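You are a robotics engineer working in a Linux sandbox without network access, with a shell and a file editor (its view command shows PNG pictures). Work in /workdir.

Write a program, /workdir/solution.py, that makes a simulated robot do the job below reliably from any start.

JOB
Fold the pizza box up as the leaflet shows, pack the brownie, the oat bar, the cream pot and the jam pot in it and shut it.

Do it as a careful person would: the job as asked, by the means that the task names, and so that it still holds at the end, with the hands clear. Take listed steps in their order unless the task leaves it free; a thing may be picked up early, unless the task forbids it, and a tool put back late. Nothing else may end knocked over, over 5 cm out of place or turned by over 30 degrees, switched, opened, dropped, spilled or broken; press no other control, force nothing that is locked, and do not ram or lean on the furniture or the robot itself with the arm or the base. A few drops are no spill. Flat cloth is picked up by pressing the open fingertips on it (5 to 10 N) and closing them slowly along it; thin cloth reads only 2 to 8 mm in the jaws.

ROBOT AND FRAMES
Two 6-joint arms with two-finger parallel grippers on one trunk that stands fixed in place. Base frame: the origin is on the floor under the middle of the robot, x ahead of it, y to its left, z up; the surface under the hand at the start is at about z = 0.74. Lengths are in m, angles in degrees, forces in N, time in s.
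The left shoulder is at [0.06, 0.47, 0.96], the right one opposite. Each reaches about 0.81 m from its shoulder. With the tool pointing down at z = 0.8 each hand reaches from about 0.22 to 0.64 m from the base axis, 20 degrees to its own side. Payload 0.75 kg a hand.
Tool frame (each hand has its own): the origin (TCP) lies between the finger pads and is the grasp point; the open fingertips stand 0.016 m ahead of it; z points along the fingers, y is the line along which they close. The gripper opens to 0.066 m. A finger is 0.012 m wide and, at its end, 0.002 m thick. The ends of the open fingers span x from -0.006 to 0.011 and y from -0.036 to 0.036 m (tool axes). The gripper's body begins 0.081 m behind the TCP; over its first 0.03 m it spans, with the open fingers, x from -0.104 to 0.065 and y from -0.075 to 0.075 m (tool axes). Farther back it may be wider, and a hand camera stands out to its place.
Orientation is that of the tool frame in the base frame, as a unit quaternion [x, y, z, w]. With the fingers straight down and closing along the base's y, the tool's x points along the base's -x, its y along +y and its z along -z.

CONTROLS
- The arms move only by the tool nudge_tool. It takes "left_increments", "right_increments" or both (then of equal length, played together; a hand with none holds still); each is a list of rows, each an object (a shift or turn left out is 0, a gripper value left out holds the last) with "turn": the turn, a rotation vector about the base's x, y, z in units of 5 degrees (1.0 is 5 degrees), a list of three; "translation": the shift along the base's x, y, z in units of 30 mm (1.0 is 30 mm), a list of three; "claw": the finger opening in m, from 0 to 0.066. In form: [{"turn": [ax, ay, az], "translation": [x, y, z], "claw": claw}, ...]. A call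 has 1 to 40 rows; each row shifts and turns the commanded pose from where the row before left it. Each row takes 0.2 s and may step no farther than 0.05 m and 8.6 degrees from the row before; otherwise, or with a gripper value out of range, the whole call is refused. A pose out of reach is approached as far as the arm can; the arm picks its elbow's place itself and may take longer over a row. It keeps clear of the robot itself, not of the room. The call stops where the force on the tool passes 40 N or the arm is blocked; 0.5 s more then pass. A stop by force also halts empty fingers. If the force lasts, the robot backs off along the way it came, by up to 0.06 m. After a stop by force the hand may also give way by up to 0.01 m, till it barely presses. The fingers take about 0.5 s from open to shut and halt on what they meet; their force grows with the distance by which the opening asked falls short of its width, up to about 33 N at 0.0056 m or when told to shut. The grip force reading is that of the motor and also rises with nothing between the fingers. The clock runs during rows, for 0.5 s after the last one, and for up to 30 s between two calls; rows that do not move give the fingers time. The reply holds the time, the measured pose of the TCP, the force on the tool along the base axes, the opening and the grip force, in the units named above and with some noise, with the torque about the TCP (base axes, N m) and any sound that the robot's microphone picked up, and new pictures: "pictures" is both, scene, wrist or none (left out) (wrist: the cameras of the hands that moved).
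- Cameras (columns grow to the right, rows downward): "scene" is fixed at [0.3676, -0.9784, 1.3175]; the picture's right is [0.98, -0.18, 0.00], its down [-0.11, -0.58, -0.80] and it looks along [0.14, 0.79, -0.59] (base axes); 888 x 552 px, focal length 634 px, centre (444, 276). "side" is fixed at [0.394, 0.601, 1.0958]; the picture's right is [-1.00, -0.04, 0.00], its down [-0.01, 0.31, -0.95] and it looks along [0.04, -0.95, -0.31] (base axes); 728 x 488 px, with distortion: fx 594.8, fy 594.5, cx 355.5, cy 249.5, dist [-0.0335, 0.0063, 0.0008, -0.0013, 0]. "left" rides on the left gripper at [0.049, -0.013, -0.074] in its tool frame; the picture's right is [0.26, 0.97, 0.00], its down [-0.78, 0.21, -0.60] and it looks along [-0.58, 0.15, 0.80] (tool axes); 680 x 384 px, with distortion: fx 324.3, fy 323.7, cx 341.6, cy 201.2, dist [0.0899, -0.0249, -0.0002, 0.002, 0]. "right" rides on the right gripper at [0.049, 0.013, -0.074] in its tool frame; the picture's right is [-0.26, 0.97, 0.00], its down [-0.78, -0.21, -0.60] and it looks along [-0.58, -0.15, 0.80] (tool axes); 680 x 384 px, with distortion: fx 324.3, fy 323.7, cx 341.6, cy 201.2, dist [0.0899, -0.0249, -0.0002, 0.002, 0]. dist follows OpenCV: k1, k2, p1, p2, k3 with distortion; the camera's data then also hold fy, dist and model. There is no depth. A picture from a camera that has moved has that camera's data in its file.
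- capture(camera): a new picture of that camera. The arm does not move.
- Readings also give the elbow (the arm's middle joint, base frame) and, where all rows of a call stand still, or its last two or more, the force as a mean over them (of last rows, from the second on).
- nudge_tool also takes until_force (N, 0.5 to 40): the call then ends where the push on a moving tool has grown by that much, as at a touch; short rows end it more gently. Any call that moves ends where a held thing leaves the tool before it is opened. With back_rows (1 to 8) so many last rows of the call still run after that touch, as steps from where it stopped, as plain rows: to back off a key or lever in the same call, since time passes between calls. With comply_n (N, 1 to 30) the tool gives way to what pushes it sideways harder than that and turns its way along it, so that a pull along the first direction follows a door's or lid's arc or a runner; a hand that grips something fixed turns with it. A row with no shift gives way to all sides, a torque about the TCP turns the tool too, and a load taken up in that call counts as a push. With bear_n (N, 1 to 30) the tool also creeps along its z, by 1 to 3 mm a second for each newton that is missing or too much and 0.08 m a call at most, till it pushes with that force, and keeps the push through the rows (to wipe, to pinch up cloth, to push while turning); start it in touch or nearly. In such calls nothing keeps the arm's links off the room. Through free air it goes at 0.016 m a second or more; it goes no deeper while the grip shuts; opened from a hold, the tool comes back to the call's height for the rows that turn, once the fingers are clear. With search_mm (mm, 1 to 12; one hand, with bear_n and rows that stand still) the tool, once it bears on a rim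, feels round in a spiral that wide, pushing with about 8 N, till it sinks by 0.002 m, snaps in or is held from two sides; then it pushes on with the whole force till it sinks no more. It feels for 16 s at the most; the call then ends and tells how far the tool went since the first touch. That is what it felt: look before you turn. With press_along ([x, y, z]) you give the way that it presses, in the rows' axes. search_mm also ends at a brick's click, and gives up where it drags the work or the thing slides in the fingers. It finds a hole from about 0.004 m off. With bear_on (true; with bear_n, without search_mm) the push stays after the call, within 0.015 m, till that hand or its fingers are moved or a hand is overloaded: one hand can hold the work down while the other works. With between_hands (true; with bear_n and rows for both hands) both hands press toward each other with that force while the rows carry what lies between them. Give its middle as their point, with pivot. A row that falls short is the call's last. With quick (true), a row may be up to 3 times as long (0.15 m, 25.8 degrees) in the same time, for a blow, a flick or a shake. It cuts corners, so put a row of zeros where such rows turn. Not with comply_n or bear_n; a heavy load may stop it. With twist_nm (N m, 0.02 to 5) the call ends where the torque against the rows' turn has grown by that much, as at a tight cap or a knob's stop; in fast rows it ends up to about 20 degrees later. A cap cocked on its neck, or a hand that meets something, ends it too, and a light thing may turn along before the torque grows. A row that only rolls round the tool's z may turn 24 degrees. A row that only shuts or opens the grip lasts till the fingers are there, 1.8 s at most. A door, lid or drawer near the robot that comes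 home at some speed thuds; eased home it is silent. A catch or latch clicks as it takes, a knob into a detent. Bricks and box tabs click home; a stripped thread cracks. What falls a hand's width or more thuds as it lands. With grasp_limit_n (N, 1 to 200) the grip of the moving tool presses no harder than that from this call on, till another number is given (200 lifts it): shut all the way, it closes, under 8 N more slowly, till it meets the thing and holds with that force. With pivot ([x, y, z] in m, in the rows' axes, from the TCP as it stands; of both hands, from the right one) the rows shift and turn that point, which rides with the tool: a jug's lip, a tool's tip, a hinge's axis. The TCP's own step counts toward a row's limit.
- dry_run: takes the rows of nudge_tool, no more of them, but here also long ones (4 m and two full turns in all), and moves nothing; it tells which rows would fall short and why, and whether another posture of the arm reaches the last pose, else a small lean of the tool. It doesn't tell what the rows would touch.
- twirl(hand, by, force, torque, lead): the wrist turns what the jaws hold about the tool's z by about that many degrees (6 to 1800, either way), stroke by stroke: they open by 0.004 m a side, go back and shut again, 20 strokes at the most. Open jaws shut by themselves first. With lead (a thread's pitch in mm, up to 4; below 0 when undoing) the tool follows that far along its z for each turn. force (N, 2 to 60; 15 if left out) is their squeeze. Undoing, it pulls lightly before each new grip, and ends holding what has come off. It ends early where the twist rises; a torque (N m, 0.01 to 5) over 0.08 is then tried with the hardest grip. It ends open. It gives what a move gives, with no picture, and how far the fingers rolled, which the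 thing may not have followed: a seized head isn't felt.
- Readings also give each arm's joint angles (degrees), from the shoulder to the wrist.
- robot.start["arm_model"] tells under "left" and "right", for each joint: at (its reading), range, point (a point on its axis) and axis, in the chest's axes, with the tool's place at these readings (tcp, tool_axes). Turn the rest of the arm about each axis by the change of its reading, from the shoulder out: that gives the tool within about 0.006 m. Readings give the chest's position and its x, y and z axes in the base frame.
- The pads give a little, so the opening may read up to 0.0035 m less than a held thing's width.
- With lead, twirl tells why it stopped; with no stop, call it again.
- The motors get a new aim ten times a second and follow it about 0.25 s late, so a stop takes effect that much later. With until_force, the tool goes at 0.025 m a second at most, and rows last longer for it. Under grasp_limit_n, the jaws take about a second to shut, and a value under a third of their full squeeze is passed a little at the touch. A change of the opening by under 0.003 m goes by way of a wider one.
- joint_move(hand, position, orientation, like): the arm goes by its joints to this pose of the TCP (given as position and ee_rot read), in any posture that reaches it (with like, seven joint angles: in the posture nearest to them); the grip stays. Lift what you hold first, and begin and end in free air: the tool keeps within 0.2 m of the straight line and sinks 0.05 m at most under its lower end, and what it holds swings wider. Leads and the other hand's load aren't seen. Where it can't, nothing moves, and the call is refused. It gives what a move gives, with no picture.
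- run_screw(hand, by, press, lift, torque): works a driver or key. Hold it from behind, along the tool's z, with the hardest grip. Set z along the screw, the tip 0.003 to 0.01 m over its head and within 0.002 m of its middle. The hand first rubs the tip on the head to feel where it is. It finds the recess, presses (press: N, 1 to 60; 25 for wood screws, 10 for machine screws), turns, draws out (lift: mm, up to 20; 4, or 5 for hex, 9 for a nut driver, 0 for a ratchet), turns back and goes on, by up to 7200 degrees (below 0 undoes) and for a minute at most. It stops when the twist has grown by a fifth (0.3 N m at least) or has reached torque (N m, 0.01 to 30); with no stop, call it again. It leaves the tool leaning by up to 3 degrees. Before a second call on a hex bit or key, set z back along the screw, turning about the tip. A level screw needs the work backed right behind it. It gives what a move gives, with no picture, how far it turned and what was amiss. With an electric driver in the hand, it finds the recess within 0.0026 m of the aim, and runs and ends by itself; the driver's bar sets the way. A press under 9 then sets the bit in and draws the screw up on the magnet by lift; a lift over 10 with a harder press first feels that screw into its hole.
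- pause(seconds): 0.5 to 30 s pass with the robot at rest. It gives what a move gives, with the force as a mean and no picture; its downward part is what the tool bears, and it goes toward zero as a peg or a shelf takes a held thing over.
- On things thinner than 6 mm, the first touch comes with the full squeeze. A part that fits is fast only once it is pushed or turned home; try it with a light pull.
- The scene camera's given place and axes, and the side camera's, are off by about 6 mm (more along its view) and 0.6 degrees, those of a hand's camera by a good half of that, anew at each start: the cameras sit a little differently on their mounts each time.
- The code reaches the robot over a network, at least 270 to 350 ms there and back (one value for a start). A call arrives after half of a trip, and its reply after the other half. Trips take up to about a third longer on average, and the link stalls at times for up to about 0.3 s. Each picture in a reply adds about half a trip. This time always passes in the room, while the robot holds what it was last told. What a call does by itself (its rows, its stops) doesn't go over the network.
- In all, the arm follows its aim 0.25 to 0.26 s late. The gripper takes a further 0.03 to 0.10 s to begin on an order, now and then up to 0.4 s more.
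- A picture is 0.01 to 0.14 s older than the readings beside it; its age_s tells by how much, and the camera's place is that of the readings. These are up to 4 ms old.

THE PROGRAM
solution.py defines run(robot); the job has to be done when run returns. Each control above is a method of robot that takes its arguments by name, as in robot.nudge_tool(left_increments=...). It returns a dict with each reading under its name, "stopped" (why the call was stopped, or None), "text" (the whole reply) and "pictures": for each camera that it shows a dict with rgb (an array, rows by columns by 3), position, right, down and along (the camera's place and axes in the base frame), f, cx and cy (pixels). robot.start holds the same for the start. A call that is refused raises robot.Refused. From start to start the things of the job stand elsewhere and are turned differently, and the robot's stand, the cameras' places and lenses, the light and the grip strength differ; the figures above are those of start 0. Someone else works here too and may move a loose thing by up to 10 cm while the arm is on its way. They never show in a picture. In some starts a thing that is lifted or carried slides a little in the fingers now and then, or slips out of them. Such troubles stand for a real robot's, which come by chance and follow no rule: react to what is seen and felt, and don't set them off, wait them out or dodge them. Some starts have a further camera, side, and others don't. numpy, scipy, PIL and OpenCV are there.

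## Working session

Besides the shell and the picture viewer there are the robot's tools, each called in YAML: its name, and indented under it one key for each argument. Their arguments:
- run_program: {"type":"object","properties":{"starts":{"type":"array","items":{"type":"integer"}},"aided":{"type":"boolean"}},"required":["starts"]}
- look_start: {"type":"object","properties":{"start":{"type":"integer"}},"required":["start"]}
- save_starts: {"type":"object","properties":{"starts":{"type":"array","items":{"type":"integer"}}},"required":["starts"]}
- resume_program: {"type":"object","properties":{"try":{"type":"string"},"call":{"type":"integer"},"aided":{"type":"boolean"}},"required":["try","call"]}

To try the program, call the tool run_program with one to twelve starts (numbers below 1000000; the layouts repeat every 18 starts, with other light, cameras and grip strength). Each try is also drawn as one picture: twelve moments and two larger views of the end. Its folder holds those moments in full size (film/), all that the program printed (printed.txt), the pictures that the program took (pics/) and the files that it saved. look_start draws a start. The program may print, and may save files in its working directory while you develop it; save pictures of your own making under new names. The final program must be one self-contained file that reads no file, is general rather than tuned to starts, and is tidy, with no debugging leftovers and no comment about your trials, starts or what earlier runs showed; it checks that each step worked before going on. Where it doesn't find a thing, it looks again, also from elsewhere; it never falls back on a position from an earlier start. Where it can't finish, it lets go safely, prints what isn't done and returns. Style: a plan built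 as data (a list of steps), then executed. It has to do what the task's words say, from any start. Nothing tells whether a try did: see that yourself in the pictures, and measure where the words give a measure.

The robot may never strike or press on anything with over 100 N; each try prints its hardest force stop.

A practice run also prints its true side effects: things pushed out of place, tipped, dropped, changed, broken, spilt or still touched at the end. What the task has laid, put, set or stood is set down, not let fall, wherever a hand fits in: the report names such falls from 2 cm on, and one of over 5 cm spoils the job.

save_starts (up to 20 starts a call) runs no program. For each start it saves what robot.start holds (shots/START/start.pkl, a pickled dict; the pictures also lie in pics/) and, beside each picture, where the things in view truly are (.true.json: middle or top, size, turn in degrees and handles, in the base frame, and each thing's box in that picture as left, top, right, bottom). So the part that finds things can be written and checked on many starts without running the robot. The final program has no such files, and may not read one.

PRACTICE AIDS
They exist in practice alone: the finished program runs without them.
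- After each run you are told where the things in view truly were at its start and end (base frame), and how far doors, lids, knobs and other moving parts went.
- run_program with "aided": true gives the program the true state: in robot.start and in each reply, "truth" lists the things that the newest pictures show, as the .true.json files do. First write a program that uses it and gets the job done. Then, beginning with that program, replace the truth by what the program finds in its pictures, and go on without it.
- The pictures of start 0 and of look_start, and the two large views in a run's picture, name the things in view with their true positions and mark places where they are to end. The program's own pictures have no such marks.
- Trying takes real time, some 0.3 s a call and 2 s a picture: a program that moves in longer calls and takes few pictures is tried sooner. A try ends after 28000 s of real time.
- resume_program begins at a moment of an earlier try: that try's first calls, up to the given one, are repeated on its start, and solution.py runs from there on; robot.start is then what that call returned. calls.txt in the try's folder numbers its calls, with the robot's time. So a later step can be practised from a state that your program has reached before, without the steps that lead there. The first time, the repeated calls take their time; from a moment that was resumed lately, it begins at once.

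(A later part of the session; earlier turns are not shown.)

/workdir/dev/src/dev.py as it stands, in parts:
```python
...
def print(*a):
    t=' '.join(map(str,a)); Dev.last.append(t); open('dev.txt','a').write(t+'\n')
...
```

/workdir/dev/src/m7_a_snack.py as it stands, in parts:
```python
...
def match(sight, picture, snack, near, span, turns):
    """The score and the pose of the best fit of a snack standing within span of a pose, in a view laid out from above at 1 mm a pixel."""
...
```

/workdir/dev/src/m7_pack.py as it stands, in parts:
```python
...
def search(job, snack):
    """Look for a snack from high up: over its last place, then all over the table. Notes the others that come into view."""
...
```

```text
truly, at the start (base frame, m): pizza box middle [0.431, -0.146, 0.741], turned -169.0 degrees; brownie middle [0.351, 0.262, 0.757], turned 71.0 degrees; pizza box inside top [0.432, -0.147, 0.743], turned -169.0 degrees; oat bar middle [0.39, 0.347, 0.755], turned 154.0 degrees; cream pot middle [0.452, 0.219, 0.755], turned 67.0 degrees; jam pot middle [0.487, 0.301, 0.755], turned 67.0 degrees; snack tray middle [0.419, 0.282, 0.742], turned 67.0 degrees; pizza box right front ear middle [0.303, -0.054, 0.741], turned to -0.0 degrees (shut 90.0, open 0.0); pizza box right side middle [0.325, -0.167, 0.741], turned to 0.0 degrees (shut 90.0, open 0.0); pizza box front wall middle [0.409, -0.035, 0.741], turned to -0.0 degrees (shut 90.0, open 0.0); pizza box wall top middle [0.404, -0.01, 0.741], turned to 0.0 degrees (shut 90.0, open 0.0); blue tea towel middle [0.35, 0.544, 0.767], its own corners [[0.409, 0.624, 0.75], [0.359, 0.577, 0.745], [0.268, 0.462, 0.746], [0.385, 0.555, 0.773]], 19% lying open; pizza box inner wall middle [0.399, 0.014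, 0.741], turned to 0.0 degrees (shut 90.0, open 0.0); green napkin middle [0.485, 0.566, 0.76], its own corners [[0.501, 0.626, 0.745], [0.528, 0.543, 0.745], [0.465, 0.459, 0.751], [0.387, 0.6, 0.768]], 31% lying open; laundry tray middle [0.485, 0.57, 0.762], turned -90.0 degrees; pizza box left front ear middle [0.515, -0.011, 0.741], turned to -0.0 degrees (shut 90.0, open 0.0)
truly, at the end (base frame, m): pizza box middle [0.407, -0.201, 0.742], turned -173.0 degrees; brownie middle [0.351, 0.262, 0.757], turned 71.0 degrees; pizza box inside top [0.407, -0.202, 0.743], turned -173.0 degrees; oat bar middle [0.39, 0.347, 0.755], turned 154.0 degrees; cream pot middle [0.452, 0.219, 0.755], turned 67.0 degrees; jam pot middle [0.487, 0.301, 0.755], turned 67.0 degrees; pizza box lid flap middle [0.431, -0.413, 0.924], turned to 73.2 degrees (shut 90.0, open 0.0); pizza box right lid wing middle [0.346, -0.371, 0.852], turned to 96.8 degrees (shut 90.0, open 0.0); pizza box lid middle [0.427, -0.374, 0.84], turned to 12.9 degrees (shut 90.0, open 0.0); pizza box left lid wing middle [0.507, -0.353, 0.852], turned to 90.9 degrees (shut 90.0, open 0.0); snack tray middle [0.419, 0.282, 0.742], turned 67.0 degrees; pizza box right back ear middle [0.355, -0.297, 0.763], turned to 86.8 degrees (shut 90.0, open 0.0); pizza box back wall middle [0.419, -0.308, 0.756], turned to 41.4 degrees (shut 90.0, open 0.0); pizza box left back ear middle [0.479, -0.282, 0.763], turned to 87.9 degrees (shut 90.0, open 0.0); pizza box right side middle [0.321, -0.211, 0.763], turned to 89.8 degrees (shut 90.0, open 0.0); pizza box left side middle [0.493, -0.191, 0.763], turned to 89.8 degrees (shut 90.0, open 0.0)
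truly, parts that move: pizza box right front ear turns from 90 (shut) to 0 (open) degrees: -0 at the start, -27.9 to 138.7 on the way, 89.5 at the end; pizza box right side turns from 90 (shut) to 0 (open) degrees: 0 at the start, 0 to 146.4 on the way, 89.8 at the end; pizza box front wall turns from 90 (shut) to 0 (open) degrees: -0 at the start, -0.2 to 93.4 on the way, 89.3 at the end; pizza box wall top turns from 90 (shut) to 0 (open) degrees: 0 at the start, 0 to 113.7 on the way, 95 at the end; pizza box inner wall turns from 90 (shut) to 0 (open) degrees: 0 at the start, -0.5 to 107.8 on the way, 84.1 at the end; pizza box left front ear turns from 90 (shut) to 0 (open) degrees: -0 at the start, -22.5 to 133.1 on the way, 89.5 at the end; pizza box right lid wing turns from 90 (shut) to 0 (open) degrees: 0 at the start, 0 to 162.4 on the way, 96.8 at the end; pizza box right back ear turns from 90 (shut) to 0 (open) degrees: 0 at the start, -27.9 to 146.3 on the way, 86.8 at the end
TROUBLE 611 pack brownie the brownie is not to be seen
END BW=41 FW=89 IW=84 LBE=88 LFE=90 LW=91 LS=90 lid=13 LF=73 RBE=87 RFE=90 RW=97 RS=90 WT=95 box=[ 407. -201.  742.] -173.0 tilt=0

start 15: the program ran to its end; ended at 362 s after 225 calls; force stops 0; side effects: none; picture: runs/080_start15/film.png
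truly, at the start (base frame, m): pizza box middle [0.36, -0.21, 0.741], turned 178.0 degrees; brownie middle [0.532, 0.143, 0.757], turned -94.0 degrees; pizza box inside top [0.36, -0.211, 0.743], turned 178.0 degrees; oat bar middle [0.516, 0.052, 0.755], turned -11.0 degrees; cream pot middle [0.423, 0.159, 0.755], turned -98.0 degrees; jam pot middle [0.41, 0.069, 0.755], turned -98.0 degrees; pizza box back wall middle [0.356, -0.323, 0.741], turned to -0.0 degrees (shut 90.0, open 0.0); pizza box right side middle [0.252, -0.206, 0.741], turned to 0.0 degrees (shut 90.0, open 0.0); pizza box left side middle [0.468, -0.213, 0.741], turned to 0.0 degrees (shut 90.0, open 0.0); pizza box front wall middle [0.364, -0.096, 0.741], turned to -0.0 degrees (shut 90.0, open 0.0); pizza box wall top middle [0.365, -0.072, 0.741], turned to 0.0 degrees (shut 90.0, open 0.0); pizza box right back ear middle [0.248, -0.318, 0.741], turned to 0.0 degrees (shut 90.0, open 0.0); pizza box left back ear middle [0.464, -0.326, 0.741], turned to 0.0 degrees (shut 90.0, open 0.0); pizza box right front ear middle [0.256, -0.091, 0.741], turned to -0.0 degrees (shut 90.0, open 0.0); pizza box left front ear middle [0.472, -0.098, 0.741], turned to -0.0 degrees (shut 90.0, open 0.0); pizza box inner wall middle [0.366, -0.047, 0.741], turned to 0.0 degrees (shut 90.0, open 0.0)
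truly, at the end (base frame, m): pizza box middle [0.347, -0.208, 0.742], turned 179.0 degrees; brownie middle [0.532, 0.143, 0.757], turned -94.0 degrees; pizza box inside top [0.347, -0.209, 0.743], turned 179.0 degrees; oat bar middle [0.516, 0.052, 0.755], turned -11.0 degrees; cream pot middle [0.423, 0.159, 0.755], turned -98.0 degrees; jam pot middle [0.41, 0.069, 0.755], turned -98.0 degrees; pizza box right side middle [0.239, -0.206, 0.742], turned to 0.1 degrees (shut 90.0, open 0.0); pizza box right front ear middle [0.241, -0.091, 0.742], turned to 0.0 degrees (shut 90.0, open 0.0); pizza box right back ear middle [0.238, -0.319, 0.742], turned to 0.0 degrees (shut 90.0, open 0.0); pizza box front wall middle [0.349, -0.094, 0.742], turned to 0.1 degrees (shut 90.0, open 0.0); pizza box wall top middle [0.349, -0.069, 0.742], turned to 0.0 degrees (shut 90.0, open 0.0); pizza box back wall middle [0.346, -0.321, 0.741], turned to -0.0 degrees (shut 90.0, open 0.0); pizza box inner wall middle [0.349, -0.045, 0.742], turned to 0.0 degrees (shut 90.0, open 0.0); pizza box left side middle [0.455, -0.209, 0.742], turned to 0.0 degrees (shut 90.0, open 0.0); blue tea towel middle [0.35, 0.445, 0.767], its own corners [[0.409, 0.524, 0.75], [0.359, 0.477, 0.745], [0.268, 0.362, 0.746], [0.385, 0.455, 0.773]], 19% lying open; pizza box left front ear middle [0.457, -0.094, 0.742], turned to 0.0 degrees (shut 90.0, open 0.0)
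truly, parts that move: pizza box back wall turns from 90 (shut) to 0 (open) degrees: -0 at the start, -0 to -0 on the way, -0 at the end; pizza box right side turns from 90 (shut) to 0 (open) degrees: 0 at the start, 0 to 0.1 on the way, 0.1 at the end; pizza box left side turns from 90 (shut) to 0 (open) degrees: 0 at the start, 0 to 0 on the way, 0 at the end; pizza box front wall turns from 90 (shut) to 0 (open) degrees: -0 at the start, -0 to 0.1 on the way, 0.1 at the end; pizza box wall top turns from 90 (shut) to 0 (open) degrees: 0 at the start, 0 to 0 on the way, 0 at the end; pizza box right back ear turns from 90 (shut) to 0 (open) degrees: 0 at the start, 0 to 0 on the way, 0 at the end; pizza box left back ear turns from 90 (shut) to 0 (open) degrees: 0 at the start, 0 to 0.1 on the way, 0.1 at the end; pizza box right front ear turns from 90 (shut) to 0 (open) degrees: -0 at the start, -0 to -0 on the way, 0 at the end
TROUBLE 224 fold RS the right side does not stay up
END  box=[ 347. -208.  742.] 179.0 tilt=0

start 16: the program ran to its end; ended at 1314 s after 649 calls; force stops 1, the hardest at 40 N; side effects: snack box inner is still touched; picture: runs/080_start16/film.png
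truly, at the start (base frame, m): pizza box middle [0.453, -0.215, 0.741], turned 176.0 degrees; brownie middle [0.514, 0.201, 0.757], turned 171.0 degrees; pizza box inside top [0.453, -0.217, 0.743], turned 176.0 degrees; oat bar middle [0.424, 0.225, 0.755], turned -106.0 degrees; cream pot middle [0.539, 0.308, 0.755], turned 167.0 degrees; jam pot middle [0.452, 0.329, 0.755], turned 167.0 degrees; snack tray middle [0.483, 0.265, 0.742], turned 167.0 degrees; pizza box right front ear middle [0.354, -0.092, 0.741], turned to -0.0 degrees (shut 90.0, open 0.0); pizza box inner wall middle [0.465, -0.053, 0.741], turned to 0.0 degrees (shut 90.0, open 0.0); pizza box wall top middle [0.463, -0.078, 0.741], turned to -0.0 degrees (shut 90.0, open 0.0); pizza box right side middle [0.345, -0.207, 0.741], turned to 0.0 degrees (shut 90.0, open 0.0); pizza box front wall middle [0.461, -0.102, 0.741], turned to -0.0 degrees (shut 90.0, open 0.0); blue tea towel middle [0.4, 0.545, 0.767], its own corners [[0.459, 0.624, 0.75], [0.409, 0.577, 0.745], [0.317, 0.462, 0.746], [0.435, 0.555, 0.773]], 19% lying open; pizza box left front ear middle [0.569, -0.108, 0.741], turned to -0.0 degrees (shut 90.0, open 0.0); pizza box right back ear middle [0.337, -0.319, 0.741], turned to 0.0 degrees (shut 90.0, open 0.0)
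truly, at the end (base frame, m): pizza box middle [0.4, -0.199, 0.742], turned -173.0 degrees; brownie middle [0.514, 0.201, 0.757], turned 171.0 degrees; pizza box inside top [0.4, -0.201, 0.743], turned -173.0 degrees; oat bar middle [0.424, 0.225, 0.755], turned -106.0 degrees; cream pot middle [0.539, 0.308, 0.755], turned 167.0 degrees; jam pot middle [0.452, 0.329, 0.755], turned 167.0 degrees; pizza box inner wall middle [0.389, -0.103, 0.783], turned to 61.6 degrees (shut 90.0, open 0.0); pizza box wall top middle [0.386, -0.081, 0.777], turned to 62.4 degrees (shut 90.0, open 0.0); pizza box front wall middle [0.387, -0.094, 0.758], turned to 48.1 degrees (shut 90.0, open 0.0); pizza box right front ear middle [0.331, -0.119, 0.762], turned to 90.1 degrees (shut 90.0, open 0.0); pizza box left front ear middle [0.448, -0.104, 0.762], turned to 88.1 degrees (shut 90.0, open 0.0); pizza box right side middle [0.315, -0.209, 0.763], turned to 91.2 degrees (shut 90.0, open 0.0); pizza box left side middle [0.485, -0.189, 0.763], turned to 91.4 degrees (shut 90.0, open 0.0); pizza box right back ear middle [0.349, -0.296, 0.762], turned to 86.0 degrees (shut 90.0, open 0.0); pizza box left back ear middle [0.472, -0.282, 0.762], turned to 84.9 degrees (shut 90.0, open 0.0); pizza box back wall middle [0.413, -0.312, 0.742], turned to -0.1 degrees (shut 90.0, open 0.0)
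truly, parts that move: pizza box right front ear turns from 90 (shut) to 0 (open) degrees: -0 at the start, -24.2 to 141.3 on the way, 90.1 at the end; pizza box inner wall turns from 90 (shut) to 0 (open) degrees: 0 at the start, -1.1 to 97.9 on the way, 61.6 at the end; pizza box wall top turns from 90 (shut) to 0 (open) degrees: -0 at the start, -0 to 114.1 on the way, 62.4 at the end; pizza box right side turns from 90 (shut) to 0 (open) degrees: 0 at the start, 0 to 144.9 on the way, 91.2 at the end; pizza box front wall turns from 90 (shut) to 0 (open) degrees: -0 at the start, -0.2 to 95.2 on the way, 48.1 at the end; pizza box left front ear turns from 90 (shut) to 0 (open) degrees: -0 at the start, -25.5 to 132.6 on the way, 88.1 at the end; pizza box right back ear turns from 90 (shut) to 0 (open) degrees: 0 at the start, -24.2 to 147.4 on the way, 86 at the end; pizza box right lid wing turns from 90 (shut) to 0 (open) degrees: 0 at the start, 0 to 160.9 on the way, 96 at the end
TROUBLE 648 lift_ the box cannot be made out
END FW=48 IW=62 LBE=85 LFE=88 LW=99 LS=91 LF=72 RBE=86 RFE=90 RW=96 RS=91 WT=62 box=[ 400. -199.  742.] -173.0 tilt=0

start 17: the program ran to its end; ended at 1297 s after 636 calls; force stops 2, the hardest at 44 N; side effects: snack box inner is still touched; picture: runs/080_start17/film.png
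truly, at the start (base frame, m): pizza box middle [0.421, -0.285, 0.741], turned 171.0 degrees; brownie middle [0.454, 0.102, 0.757], turned 85.0 degrees; pizza box inside top [0.421, -0.286, 0.743], turned 171.0 degrees; oat bar middle [0.472, 0.193, 0.755], turned 168.0 degrees; cream pot middle [0.563, 0.085, 0.755], turned 81.0 degrees; jam pot middle [0.577, 0.173, 0.755], turned 81.0 degrees; pizza box right front ear middle [0.332, -0.154, 0.741], turned to -0.0 degrees (shut 90.0, open 0.0); pizza box wall top middle [0.442, -0.148, 0.741], turned to 0.0 degrees (shut 90.0, open 0.0); pizza box inner wall middle [0.446, -0.124, 0.741], turned to 0.0 degrees (shut 90.0, open 0.0); pizza box front wall middle [0.438, -0.173, 0.741], turned to -0.0 degrees (shut 90.0, open 0.0); pizza box right side middle [0.314, -0.268, 0.741], turned to 0.0 degrees (shut 90.0, open 0.0); snack tray middle [0.515, 0.138, 0.742], turned 81.0 degrees; pizza box left front ear middle [0.545, -0.187, 0.741], turned to -0.0 degrees (shut 90.0, open 0.0); pizza box right back ear middle [0.297, -0.38, 0.741], turned to 0.0 degrees (shut 90.0, open 0.0); pizza box left side middle [0.528, -0.301, 0.741], turned to 0.0 degrees (shut 90.0, open 0.0); blue tea towel middle [0.4, 0.394, 0.767], its own corners [[0.459, 0.474, 0.75], [0.409, 0.427, 0.745], [0.318, 0.312, 0.746], [0.435, 0.405, 0.773]], 19% lying open
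truly, at the end (base frame, m): pizza box middle [0.412, -0.222, 0.741], turned -174.0 degrees; brownie middle [0.454, 0.102, 0.757], turned 85.0 degrees; pizza box inside top [0.412, -0.224, 0.743], turned -174.0 degrees; oat bar middle [0.472, 0.193, 0.755], turned 168.0 degrees; cream pot middle [0.563, 0.085, 0.755], turned 81.0 degrees; jam pot middle [0.577, 0.173, 0.755], turned 81.0 degrees; pizza box inner wall middle [0.402, -0.122, 0.78], turned to 19.8 degrees (shut 90.0, open 0.0); pizza box wall top middle [0.399, -0.1, 0.77], turned to 101.6 degrees (shut 90.0, open 0.0); pizza box front wall middle [0.401, -0.114, 0.755], turned to 37.5 degrees (shut 90.0, open 0.0); pizza box right front ear middle [0.344, -0.139, 0.762], turned to 87.3 degrees (shut 90.0, open 0.0); pizza box left front ear middle [0.461, -0.127, 0.762], turned to 87.3 degrees (shut 90.0, open 0.0); pizza box right side middle [0.326, -0.231, 0.763], turned to 91.1 degrees (shut 90.0, open 0.0); pizza box left side middle [0.497, -0.213, 0.763], turned to 91.1 degrees (shut 90.0, open 0.0); pizza box right back ear middle [0.359, -0.318, 0.762], turned to 86.4 degrees (shut 90.0, open 0.0); pizza box left back ear middle [0.482, -0.305, 0.762], turned to 87.9 degrees (shut 90.0, open 0.0); pizza box back wall middle [0.423, -0.333, 0.749], turned to 20.9 degrees (shut 90.0, open 0.0)
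truly, parts that move: pizza box right front ear turns from 90 (shut) to 0 (open) degrees: -0 at the start, -27.9 to 134.5 on the way, 87.3 at the end; pizza box wall top turns from 90 (shut) to 0 (open) degrees: 0 at the start, 0 to 113 on the way, 101.6 at the end; pizza box inner wall turns from 90 (shut) to 0 (open) degrees: 0 at the start, -1.2 to 21.2 on the way, 19.8 at the end; pizza box front wall turns from 90 (shut) to 0 (open) degrees: -0 at the start, -0.2 to 94.8 on the way, 37.5 at the end; pizza box right side turns from 90 (shut) to 0 (open) degrees: 0 at the start, 0 to 146.5 on the way, 91.1 at the end; pizza box left front ear turns from 90 (shut) to 0 (open) degrees: -0 at the start, -23.9 to 133.7 on the way, 87.3 at the end; pizza box right back ear turns from 90 (shut) to 0 (open) degrees: 0 at the start, -27.9 to 146 on the way, 86.4 at the end; pizza box left side turns from 90 (shut) to 0 (open) degrees: 0 at the start, 0 to 144.6 on the way, 91.1 at the end
TROUBLE 635 lift_ the box cannot be made out
END BW=21 FW=38 IW=20 LBE=88 LFE=87 LW=90 LS=91 lid=-1 LF=82 RBE=86 RFE=87 RW=92 RS=91 WT=102 box=[ 412. -222.  741.] -174.0 tilt=0
```

```bash
cd /workdir/dev; cat > lk.py <<'EOF'
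import sys,re
for rn in sys.argv[1:]:
    print('==',rn)
    for l in open(f'/workdir/runs/{rn}/dev.log'):
        if ' lock_' not in l: continue
        m=re.match(r'(\d+) lock_ r (in\[.*?\]) (out\[.*?\]) F=(\[.*?\]) slid=(\S+) q4=\S+ (w=\S+ g=\S+)(.*)',l)
        g=lambda k:(re.search(r'\b'+k+r'=(-?\d+)',l) or [0,'0'])[1]
        if m:
            if float(m[2][3:-1].split()[1])>78 or abs(float(m[5]))>60: continue
            f=lambda s:','.join('%.0f'%float(x) for x in s[s.index('[')+1:-1].split())
            print(m[1],f(m[2]),f(m[3]),'F',f(m[4]),'s'+m[5],m[6].replace('=',''),'|',g('FW'),g('WT'),g('IW'),'e',g('RFE'),g('LFE'),'s',g('RS'),g('LS'),'STOP'*('stopped' in l),'click'*l.count('click'))
        elif 'share' in l: print(l[:30])
EOF
python lk.py 080_start{0,5,8,17} | awk '/==/{n=0} {n++; if(n==1||n>9)print}'
```

```text
== 080_start0
418 19,78 69,106 F 0,-2,2 s1 w57.7 g0 | 53 59 1 e 85 84 s 87 86  
419 4,66 54,95 F 4,-4,1 s1 w57.7 g0 | 50 82 2 e 84 84 s 87 86  
420 -11,58 41,84 F 5,-6,-2 s1 w57.7 g0 | 62 90 3 e 86 85 s 86 85  
421 -18,62 37,80 F -5,6,2 s-0 w57.7 g0 | 66 84 3 e 86 86 s 86 85  
422 -29,54 29,59 F -7,4,3 s-0 w57.7 g0 | 75 88 6 e 90 94 s 86 86  
423 -36,44 21,36 F -6,5,4 s-0 w57.7 g0 | 82 95 6 e 96 98 s 90 90  
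424 -37,42 19,30 F -7,4,4 s-1 w57.7 g0 | 84 96 6 e 97 98 s 91 91  
425 -39,39 3,30 F 10,-7,2 s-2 w43.3 g1 | 85 95 12 e 97 95 s 91 91  
426 -40,35 1,28 F 7,-4,3 s-3 w42.2 g3 | 85 93 19 e 95 92 s 92 91  
427 -40,28 -0,24 F 8,-4,2 s-4 w39.6 g1 | 86 92 31 e 93 89 s 92 91  
428 -39,23 -1,21 F -3,4,1 s-5 w38.5 g0 | 88 98 32 e 90 90 s 91 91 STOP 
429 -35,23 0,21 F 4,-6,-2 s-3 w35.9 g2 | 88 98 33 e 90 90 s 91 91  
430 -33,21 -2,20 F -4,4,0 s-4 w31.4 g3 | 88 98 41 e 90 90 s 91 91 STOP 
431 -30,20 1,20 F 6,-5,1 s-2 w31.1 g2 | 88 98 42 e 90 90 s 91 91  
432 -28,9 3,9 F 0,0,6 s0 w31.4 g3 | 88 98 50 e 90 90 s 91 91  
433 -25,6 0,5 F -7,7,6 s-2 w24.8 g4 | 88 97 60 e 90 90 s 91 91  
434 -20,6 0,4 F -8,6,5 s-2 w20.4 g7 | 88 85 79 e 90 90 s 91 91  
435 -17,6 1,4 F -8,7,6 s-1 w17.8 g15 | 88 79 88 e 90 90 s 91 91  
436 -13,5 -1,4 F -7,5,6 s-3 w12.6 g10 | 89 71 104 e 90 90 s 91 90  
437 -14,4 -2,4 F 8,-6,-3 s-3 w12.6 g10 | 89 70 104 e 90 90 s 91 90  
438 -9,6 -1,6 F -5,4,2 s-2 w8.1 g24 | 90 72 108 e 90 90 s 91 90  
439 -10,4 -1,4 F 4,-3,16 s-3 w8.1 g25 | 90 74 106 e 90 90 s 91 90  
440 -9,3 -1,3 F 1,-2,20 s-3 w8.1 g24 | 90 80 100 e 90 90 s 91 90  clickclick
441 -10,3 -2,3 F -4,5,2 s-3 w8.1 g24 | 90 80 100 e 90 90 s 91 90  
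442 -16,4 5,3 F 1,-1,-0 s-3 w20.4 g0 | 89 81 98 e 90 90 s 91 90  
443 -26,74 40,73 F -3,2,-1 s-3 w65.9 g0 | 89 81 98 e 90 90 s 91 90  
  share 444 lock_ 0.00 FW=89 I
== 080_start5
427 7,67 57,97 F 2,-1,5 s2 w57.7 g0 | 48 79 2 e 83 83 s 86 86  
428 -11,59 40,86 F 6,-6,-3 s1 w57.7 g0 | 61 88 3 e 85 85 s 85 85  
429 -19,61 35,79 F -6,6,2 s-0 w57.7 g0 | 67 84 3 e 86 86 s 85 84  
430 -28,53 30,58 F -7,6,3 s-0 w58.0 g0 | 73 89 6 e 92 92 s 85 85  
431 -35,44 22,36 F -6,5,2 s-0 w58.0 g0 | 80 94 6 e 99 99 s 90 90  
432 -37,42 19,30 F -7,5,4 s-0 w58.0 g0 | 83 95 6 e 102 102 s 91 91  
433 -39,39 3,30 F 6,-4,1 s1 w43.1 g0 | 85 96 8 e 102 102 s 92 92  
434 -41,36 1,29 F 8,-5,3 s0 w43.1 g4 | 88 94 12 e 100 89 s 92 90  
435 -40,33 1,29 F 5,-2,8 s1 w40.9 g5 | 88 92 19 e 98 89 s 92 89  
436 -38,30 2,26 F -2,6,11 s1 w39.8 g2 | 88 92 24 e 96 89 s 92 89  
437 -40,24 -1,21 F -5,4,3 s-1 w38.6 g1 | 90 98 26 e 90 90 s 90 90 STOP 
438 -34,22 1,20 F 6,-7,0 s2 w35.3 g1 | 91 98 30 e 90 90 s 90 90  
439 -28,18 -0,18 F 5,-6,-1 s1 w28.0 g5 | 90 98 44 e 90 90 s 90 90  
440 -30,7 4,7 F -2,3,5 s5 w34.2 g3 | 90 97 45 e 90 90 s 90 90  
441 -34,3 5,2 F 5,-4,-0 s5 w39.2 g1 | 86 90 39 e 89 89 s 90 90 STOP 
442 -28,7 4,6 F -6,6,1 s4 w32.5 g28 | 83 61 76 e 89 89 s 90 90  
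443 -26,8 6,6 F -6,4,1 s6 w32.2 g27 | 83 59 79 e 89 89 s 90 90  
444 -22,8 9,6 F -8,5,0 s8 w31.1 g30 | 83 52 88 e 89 89 s 90 90  
445 -20,8 10,6 F -4,4,2 s10 w30.8 g29 | 84 49 90 e 89 89 s 90 90  
446 -22,9 9,9 F 5,-4,-5 s8 w30.5 g28 | 84 47 92 e 89 89 s 90 90  
447 -20,11 10,11 F -5,5,-0 s10 w30.2 g27 | 84 46 94 e 89 89 s 90 90  
448 -24,3 6,2 F 2,-3,4 s5 w30.0 g26 | 84 45 95 e 89 89 s 90 90  
449 -24,2 5,2 F 4,-5,15 s5 w29.4 g31 | 84 43 98 e 89 89 s 90 90  
450 -24,3 6,2 F -3,3,-2 s5 w29.4 g31 | 84 42 98 e 89 89 s 90 90  
451 -23,3 6,3 F -4,3,-3 s6 w29.4 g30 | 84 41 100 e 89 89 s 90 90  
  share 453 lock_ 1.00 FW=53 I
459 -2,60 53,79 F 0,-1,4 s3 w58.0 g0 | 53 52 58 e 84 84 s 86 86  
460 -2,57 53,76 F 3,-2,4 s3 w58.0 g0 | 53 52 58 e 84 84 s 86 86  
461 -21,53 34,71 F 6,-7,-3 s2 w58.0 g0 | 53 56 58 e 84 84 s 86 86  
462 -28,57 30,62 F -8,6,1 s2 w58.0 g0 | 53 56 58 e 84 84 s 86 86  
463 -34,45 23,38 F -6,6,2 s-4 w58.0 g0 | 44 60 57 e 82 82 s 86 86  
464 -36,42 20,30 F -5,6,4 s-14 w58.0 g0 | 33 61 57 e 79 79 s 86 86  
465 -43,36 -1,27 F 8,-6,-1 s-38 w43.1 g0 | 27 61 57 e 78 78 s 85 85  
466 -42,33 -1,27 F 9,-5,-1 s-39 w42.0 g0 | 27 61 57 e 78 78 s 85 85  
467 -39,29 -0,25 F 6,-6,-2 s-35 w39.2 g0 | 33 61 57 e 78 78 s 85 85  
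468 -35,23 1,22 F 6,-5,-3 s-37 w35.3 g0 | 34 54 54 e 78 78 s 85 85  
469 -30,18 0,18 F 7,-6,-2 s-42 w30.2 g0 | 34 50 44 e 78 78 s 84 85  
470 -29,10 2,10 F -1,1,2 s-37 w30.8 g0 | 37 52 46 e 78 78 s 84 84  
471 -23,8 2,8 F -4,3,7 s-33 w24.9 g9 | 32 56 46 e 78 78 s 84 84  
472 -20,10 1,9 F -9,8,11 s-32 w21.0 g16 | 35 53 38 e 78 78 s 84 84  
473 -18,11 1,10 F -10,6,14 s-31 w19.3 g29 | 36 53 34 e 78 78 s 84 84  
474 -15,12 4,11 F -10,7,13 s-27 w18.2 g24 | 38 51 32 e 78 78 s 84 84  
475 -10,19 2,19 F 4,-5,8 s-21 w12.3 g12 | 54 38 24 e 81 81 s 81 81  
476 -9,19 3,19 F -9,4,13 s-21 w12.0 g33 | 53 40 23 e 81 81 s 81 81  
477 -9,19 3,19 F -2,-1,30 s-20 w12.0 g32 | 54 40 22 e 81 81 s 81 81  
478 -9,19 3,19 F -1,-3,36 s-20 w12.0 g34 | 54 40 22 e 81 81 s 81 81  
479 -9,19 3,19 F -6,3,17 s-20 w12.0 g33 | 54 40 22 e 81 81 s 81 81  
480 -11,13 6,13 F -1,0,13 s-20 w17.4 g24 | 49 46 29 e 78 78 s 80 80  
481 -25,78 42,77 F -1,0,-5 s-18 w66.1 g0 | 42 52 38 e 77 78 s 80 80  
  share 482 lock_ 0.00 FW=42 I
== 080_start8
373 21,76 71,104 F 0,1,3 s7 w58.1 g0 | 50 62 1 e 84 83 s 86 85  
375 20,74 70,103 F -0,-1,0 s7 w57.8 g0 | 50 63 1 e 84 83 s 86 85  
376 9,67 58,96 F 1,-0,4 s7 w57.8 g0 | 48 80 2 e 84 83 s 86 85  
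377 -12,58 40,83 F 4,-4,-0 s7 w57.8 g0 | 62 91 3 e 85 85 s 85 84  
378 -17,60 38,79 F -3,7,2 s5 w57.8 g0 | 65 88 3 e 86 85 s 85 84  
379 -28,55 29,60 F -4,5,2 s5 w57.8 g0 | 74 88 4 e 93 96 s 85 84  
380 -37,44 21,37 F -6,3,4 s4 w58.1 g0 | 83 95 6 e 100 104 s 90 90  
381 -37,42 20,30 F -6,3,5 s4 w58.3 g1 | 84 96 6 e 101 104 s 91 92  
382 -39,40 3,32 F 8,-6,4 s4 w43.0 g0 | 85 95 9 e 89 104 s 90 92  
383 -40,39 1,33 F 6,0,12 s3 w42.2 g1 | 85 93 13 e 89 103 s 90 92  
384 -39,37 3,31 F -5,10,20 s4 w42.7 g2 | 85 90 19 e 89 102 s 89 92  
385 -38,35 3,29 F 5,-0,19 s4 w41.5 g0 | 85 86 28 e 89 100 s 89 92  
386 -38,31 1,27 F 9,-4,11 s4 w39.8 g1 | 86 82 40 e 89 98 s 89 92  
387 -39,21 -4,19 F 2,-1,6 s-0 w35.0 g1 | 88 97 37 e 90 90 s 90 90  
388 -34,14 -4,14 F 0,-2,4 s-1 w30.7 g0 | 88 98 49 e 90 90 s 90 90  
389 -31,3 0,3 F -8,6,15 s4 w31.7 g2 | 88 98 50 e 90 90 s 90 90  
390 -22,3 3,2 F -4,2,8 s7 w24.7 g2 | 88 97 61 e 90 90 s 90 90  
391 -19,4 4,2 F -7,5,6 s9 w23.8 g19 | 88 96 62 e 90 90 s 90 90  
392 -18,4 6,2 F -7,6,8 s10 w23.5 g19 | 88 94 64 e 90 90 s 90 90  
393 -15,4 8,2 F -7,6,5 s12 w23.0 g18 | 88 93 66 e 90 90 s 90 90  
394 -17,4 6,4 F 7,-6,-2 s10 w23.0 g18 | 88 92 67 e 90 90 s 90 90  
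395 -16,4 7,4 F -5,3,1 s11 w23.0 g18 | 88 92 68 e 90 90 s 90 90  
396 -15,3 8,3 F 1,-1,18 s12 w23.0 g18 | 88 92 68 e 90 90 s 90 90  
397 -15,3 8,3 F 3,-2,24 s12 w23.0 g18 | 88 92 68 e 90 90 s 90 90  
398 -15,3 8,3 F 0,0,4 s12 w23.0 g18 | 88 92 68 e 90 90 s 90 90  
399 -15,3 8,3 F -3,3,4 s12 w23.0 g14 | 88 92 68 e 90 90 s 90 90  
400 -25,73 41,72 F 3,-3,-4 s15 w66.0 g0 | 52 68 39 e 84 84 s 86 85  
  share 401 lock_ 1.00 FW=52 I
407 3,60 59,76 F 1,-1,3 s7 w58.1 g0 | 52 68 39 e 84 84 s 86 85  
408 0,56 56,73 F 1,-0,4 s7 w58.1 g0 | 52 68 39 e 84 84 s 86 85  
409 -28,53 30,59 F -6,5,2 s-1 w58.1 g0 | 52 68 39 e 84 83 s 86 85  
410 -35,45 22,37 F -6,5,1 s-1 w58.1 g0 | 52 68 39 e 84 83 s 86 85  
411 -36,42 21,30 F -6,6,2 s-5 w58.1 g0 | 43 68 39 e 82 81 s 86 85  
412 -45,33 -3,23 F 7,-6,-4 s-29 w43.2 g0 | 42 68 39 e 81 81 s 85 85  
413 -42,34 0,28 F 6,-6,-4 s-29 w42.0 g1 | 42 67 39 e 81 81 s 85 85  
414 -38,30 1,26 F 7,-6,-4 s-28 w38.9 g0 | 40 67 39 e 80 81 s 85 85  
415 -35,24 0,22 F 1,-1,-4 s-29 w35.5 g0 | 40 63 39 e 80 81 s 85 85  
416 -29,20 2,20 F 4,-5,-3 s-30 w30.5 g0 | 39 60 37 e 79 81 s 84 85  
417 -29,9 1,9 F -0,-1,2 s-30 w30.5 g0 | 40 60 37 e 79 81 s 84 85  
418 -22,9 3,8 F -7,6,7 s-24 w25.0 g2 | 38 59 35 e 79 81 s 84 85  
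419 -19,11 2,10 F -8,5,10 s-22 w21.1 g8 | 40 55 30 e 79 81 s 84 85  
420 -17,12 3,10 F -8,6,11 s-21 w20.2 g20 | 42 53 29 e 79 81 s 84 85  
421 -16,12 4,10 F -11,7,12 s-20 w20.2 g19 | 42 53 29 e 79 81 s 84 85  
422 -12,18 1,18 F 2,-5,6 s-16 w13.2 g10 | 57 38 22 e 82 83 s 82 83  
423 -8,20 3,20 F -9,5,11 s-11 w11.0 g22 | 62 33 19 e 83 84 s 81 83  
424 -7,19 4,19 F -1,-0,31 s-10 w11.5 g22 | 61 35 19 e 83 84 s 81 83  
425 -7,18 5,19 F 3,-5,36 s-10 w12.0 g22 | 60 37 19 e 83 84 s 81 83  
426 -7,19 5,19 F -7,5,13 s-10 w12.0 g22 | 60 36 19 e 83 84 s 81 83  
427 -11,12 10,12 F 1,-1,4 s-12 w20.6 g2 | 48 51 30 e 79 81 s 81 83  
  share 429 lock_ 0.09 FW=42 I
== 080_start17
413 17,77 68,106 F -5,6,2 s1 w58.1 g0 | 51 61 1 e 85 84 s 87 86  
414 20,77 71,106 F 2,-3,-1 s1 w58.1 g0 | 51 61 1 e 85 84 s 87 86  
415 4,66 54,95 F 6,-4,-1 s1 w57.7 g0 | 50 81 2 e 84 84 s 87 86  
416 -13,60 39,86 F 6,-6,-3 s1 w57.7 g0 | 61 88 3 e 86 85 s 86 85  
417 -18,61 37,80 F -5,5,2 s-1 w57.7 g0 | 64 85 3 e 86 86 s 86 85  
418 -28,54 29,60 F -5,4,4 s-1 w57.7 g0 | 72 90 4 e 87 91 s 86 85  
419 -35,44 23,37 F -6,3,3 s-1 w58.1 g0 | 78 96 6 e 93 97 s 90 90  
420 -37,42 20,30 F -6,3,6 s-1 w58.1 g0 | 80 96 7 e 94 97 s 90 90  
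421 -39,40 3,31 F 10,-5,4 s-3 w42.9 g0 | 81 94 13 e 93 96 s 90 91  
422 -41,36 0,29 F 6,-0,5 s-3 w42.1 g0 | 83 91 20 e 93 96 s 91 92  
423 -41,27 -2,23 F 4,-3,-0 s-24 w39.4 g0 | 56 67 13 e 86 85 s 87 86  
424 -36,22 -0,20 F 5,-4,-0 s-26 w35.5 g0 | 53 67 13 e 85 84 s 87 86  
425 -32,12 -1,12 F 6,-5,-3 s-26 w30.4 g0 | 53 67 13 e 85 84 s 87 86  
426 -28,10 3,10 F -1,0,3 s-26 w30.4 g0 | 53 67 13 e 85 84 s 87 86  
427 -24,6 0,6 F -6,4,2 s-26 w24.6 g0 | 49 65 13 e 85 84 s 87 86  
428 -20,6 0,4 F -2,1,2 s-22 w19.9 g2 | 51 56 12 e 84 84 s 87 85 STOP 
429 -20,6 0,4 F 5,-6,2 s-22 w19.9 g2 | 52 56 12 e 84 84 s 87 85  
430 -15,8 0,7 F -3,3,0 s-15 w14.8 g1 | 61 44 10 e 85 84 s 86 84 STOP 
431 -15,6 0,5 F 2,-2,5 s-15 w15.2 g2 | 60 44 10 e 85 84 s 86 84  
432 -12,6 -0,6 F -2,2,0 s-11 w11.7 g2 | 67 35 10 e 86 85 s 85 83 STOP 
433 -12,6 -0,6 F -5,5,2 s-11 w11.7 g2 | 67 35 10 e 86 85 s 85 83  
434 -13,8 -1,7 F 8,-6,-3 s-12 w12.1 g2 | 69 36 10 e 86 86 s 85 83  
435 -7,9 -1,9 F -2,1,1 s-6 w6.2 g2 | 78 24 6 e 88 87 s 85 83  
436 -10,5 -3,5 F 1,0,6 s-9 w7.0 g4 | 78 24 7 e 88 87 s 85 83  
437 -13,1 -6,1 F 2,-2,13 s-11 w6.6 g4 | 78 24 7 e 88 87 s 85 83  
438 -12,2 -6,2 F -3,3,-2 s-10 w6.6 g4 | 78 24 7 e 88 87 s 85 83  
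439 -18,2 2,2 F -2,2,-0 s-13 w19.9 g1 | 64 41 10 e 86 85 s 85 83  
  share 441 lock_ 0.00 FW=53 I
```

```bash
cd /workdir/dev; for s in 0 2 5 8 10 11 12 13 16 17; do echo -n "$s gmax $(grep -o ' g=[0-9]*' ../runs/080_start$s/dev.log | cut -d= -f2 | sort -n | tail -1) WT: "; grep "see.*fold WT" ../runs/080_start$s/dev.log | grep -o "WT=[-0-9/]*\( IW=[-0-9/]*\)\?" | tr '\n' ';'; echo; done; for s in 10 11 12 13 16; do echo "== $s"; python lk.py 080_start$s | awk '/share/{exit} NR>12{print}' | tail -19 | head -16 | awk '{printf "%s %s %s %s %s %s/%s/%s %s; ", $2,$3,$6,$7,$8,$10,$11,$12,$19}'; echo; done
```

```text
0 gmax 33 WT: WT=16/18;WT=26/26;WT=66/66;
2 gmax 32 WT: WT=22/10 IW=2/13;WT=64/12 IW=2/58;
5 gmax 34 WT: WT=20/21;WT=27/28;WT=65/65;
8 gmax 22 WT: WT=18/20;WT=36/37;WT=66/67;
10 gmax 31 WT: WT=18/20;WT=36/37;WT=64/65;
11 gmax 31 WT: WT=18/20;WT=40/40;WT=63/64;
12 gmax 33 WT: WT=16/17;WT=34/35;WT=66/66;
13 gmax 33 WT: WT=16/18;WT=26/27;WT=66/67;
16 gmax 28 WT: WT=18/20;WT=36/37;WT=66/67;
17 gmax 25 WT: WT=17/20;WT=33/35;WT=65/66;
== 10
-38,42 19,30 s-1 w58.0 g0 84/96/6 ; -39,39 3,30 s-0 w43.2 g0 84/95/12 ; -41,37 2,30 s-1 w42.9 g2 84/94/16 ; -39,28 -0,24 s-2 w39.1 g1 86/92/31 ; -40,23 -2,20 s-3 w38.6 g0 88/97/31 STOP; -34,23 2,21 s1 w35.7 g1 88/98/33 ; -30,19 0,19 s-1 w30.7 g1 88/98/43 ; -28,10 3,10 s2 w30.7 g2 88/98/51 ; -24,4 0,3 s1 w24.6 g5 88/97/61 ; -20,4 -0,3 s-0 w20.0 g5 88/83/81 ; -17,4 0,3 s1 w17.7 g16 88/79/88 ; -12,4 1,3 s1 w13.3 g13 89/71/102 ; -14,4 -1,4 s-1 w12.8 g12 89/71/103 ; -8,5 -0,5 s1 w8.4 g19 90/77/103 ; -10,3 -1,3 s-1 w8.4 g20 90/78/103 ; -10,3 -1,3 s-1 w8.4 g19 90/78/103 ; 
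== 11
-43,37 -2,30 s-11 w42.0 g2 83/90/23 ; -39,29 1,25 s-4 w39.6 g2 85/86/38 ; -35,20 -1,18 s-6 w34.1 g2 88/94/43 ; -33,13 -2,13 s-6 w30.8 g1 88/97/49 ; -30,7 1,8 s-2 w30.8 g2 88/97/51 ; -22,6 2,5 s-1 w24.6 g7 88/98/60 ; -17,6 2,5 s-1 w19.8 g2 88/82/83 STOP; -17,6 2,5 s-1 w19.4 g2 88/81/85 STOP; -19,6 1,5 s-2 w19.4 g2 88/81/85 ; -15,6 2,5 s-1 w16.3 g10 89/76/94 ; -18,6 7,4 s-3 w25.3 g0 90/70/107 STOP; -11,6 0,5 s-3 w11.4 g1 90/70/107 ; -13,6 -2,6 s-6 w11.2 g1 90/70/107 ; -8,9 1,9 s-2 w8.6 g16 90/72/108 ; -10,3 -2,3 s-5 w8.6 g16 90/73/108 ; -11,3 -2,3 s-5 w8.6 g16 90/73/107 ; 
== 12
-37,43 20,31 s-2 w57.8 g0 80/96/7 ; -40,41 2,32 s-3 w42.7 g0 82/94/12 ; -41,37 1,30 s-3 w42.0 g1 83/91/20 ; -38,32 2,28 s-1 w39.4 g1 84/85/34 ; -40,23 -1,19 s-1 w39.4 g1 87/91/38 ; -39,17 -3,15 s-2 w35.8 g2 88/97/39 ; -30,16 0,16 s0 w29.8 g4 88/98/47 ; -28,12 3,12 s3 w31.2 g2 88/98/49 ; -22,4 -0,4 s1 w21.7 g24 88/89/72 ; -20,4 0,2 s1 w20.6 g10 88/86/78 ; -16,4 1,2 s2 w17.4 g15 88/78/89 ; -13,3 0,2 s1 w13.0 g10 89/71/103 ; -14,4 -1,4 s-0 w12.8 g10 89/71/104 ; -7,7 1,7 s3 w8.5 g17 90/72/108 ; -10,3 -1,2 s0 w8.5 g17 90/73/108 ; -10,2 -1,2 s0 w8.5 g16 90/77/104 ; 
== 13
-41,37 1,30 s2 w42.1 g3 86/94/15 ; -38,33 2,29 s2 w40.2 g3 86/91/26 ; -38,29 2,25 s2 w39.7 g2 86/90/33 ; -40,20 -2,17 s0 w38.9 g1 88/98/34 STOP; -34,21 0,18 s2 w34.6 g3 88/97/38 ; -33,21 1,20 s2 w34.0 g2 88/98/38 STOP; -29,18 1,18 s3 w30.2 g3 88/98/45 ; -30,6 2,6 s3 w32.1 g2 88/97/50 ; -23,5 2,4 s4 w25.4 g3 88/91/66 STOP; -25,4 -1,3 s2 w24.6 g2 88/89/69 ; -20,6 2,5 s4 w21.3 g10 88/87/76 ; -16,6 2,5 s4 w17.8 g13 88/79/88 ; -11,6 2,5 s4 w12.7 g10 89/71/104 ; -14,7 -2,7 s1 w12.7 g10 89/70/104 ; -8,9 0,9 s3 w8.4 g16 90/72/108 ; -10,4 -2,4 s0 w8.4 g17 90/74/106 ; 
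== 16
-39,40 3,32 s0 w43.0 g0 81/94/13 ; -41,37 0,30 s-1 w42.3 g1 83/92/17 ; -41,36 0,30 s-1 w42.3 g1 83/92/19 ; -40,31 0,27 s-1 w40.3 g2 84/84/36 ; -36,20 -0,19 s0 w35.3 g0 87/90/45 ; -31,12 -2,12 s-1 w29.0 g2 88/98/52 ; -32,3 -1,3 s-0 w30.4 g6 88/97/52 ; -22,5 3,4 s4 w25.2 g2 88/90/68 STOP; -28,4 2,3 s4 w30.4 g26 85/64/79 ; -26,7 4,5 s5 w30.4 g24 85/62/81 ; -24,6 6,4 s7 w30.1 g23 85/60/84 ; -21,5 9,3 s10 w29.7 g23 85/58/86 ; -22,7 6,6 s8 w28.7 g26 85/54/91 ; -20,8 8,8 s9 w28.3 g25 85/52/93 ; -22,3 6,2 s8 w28.3 g25 85/50/95 ; -23,2 5,2 s7 w28.0 g24 85/49/97 ; 
```

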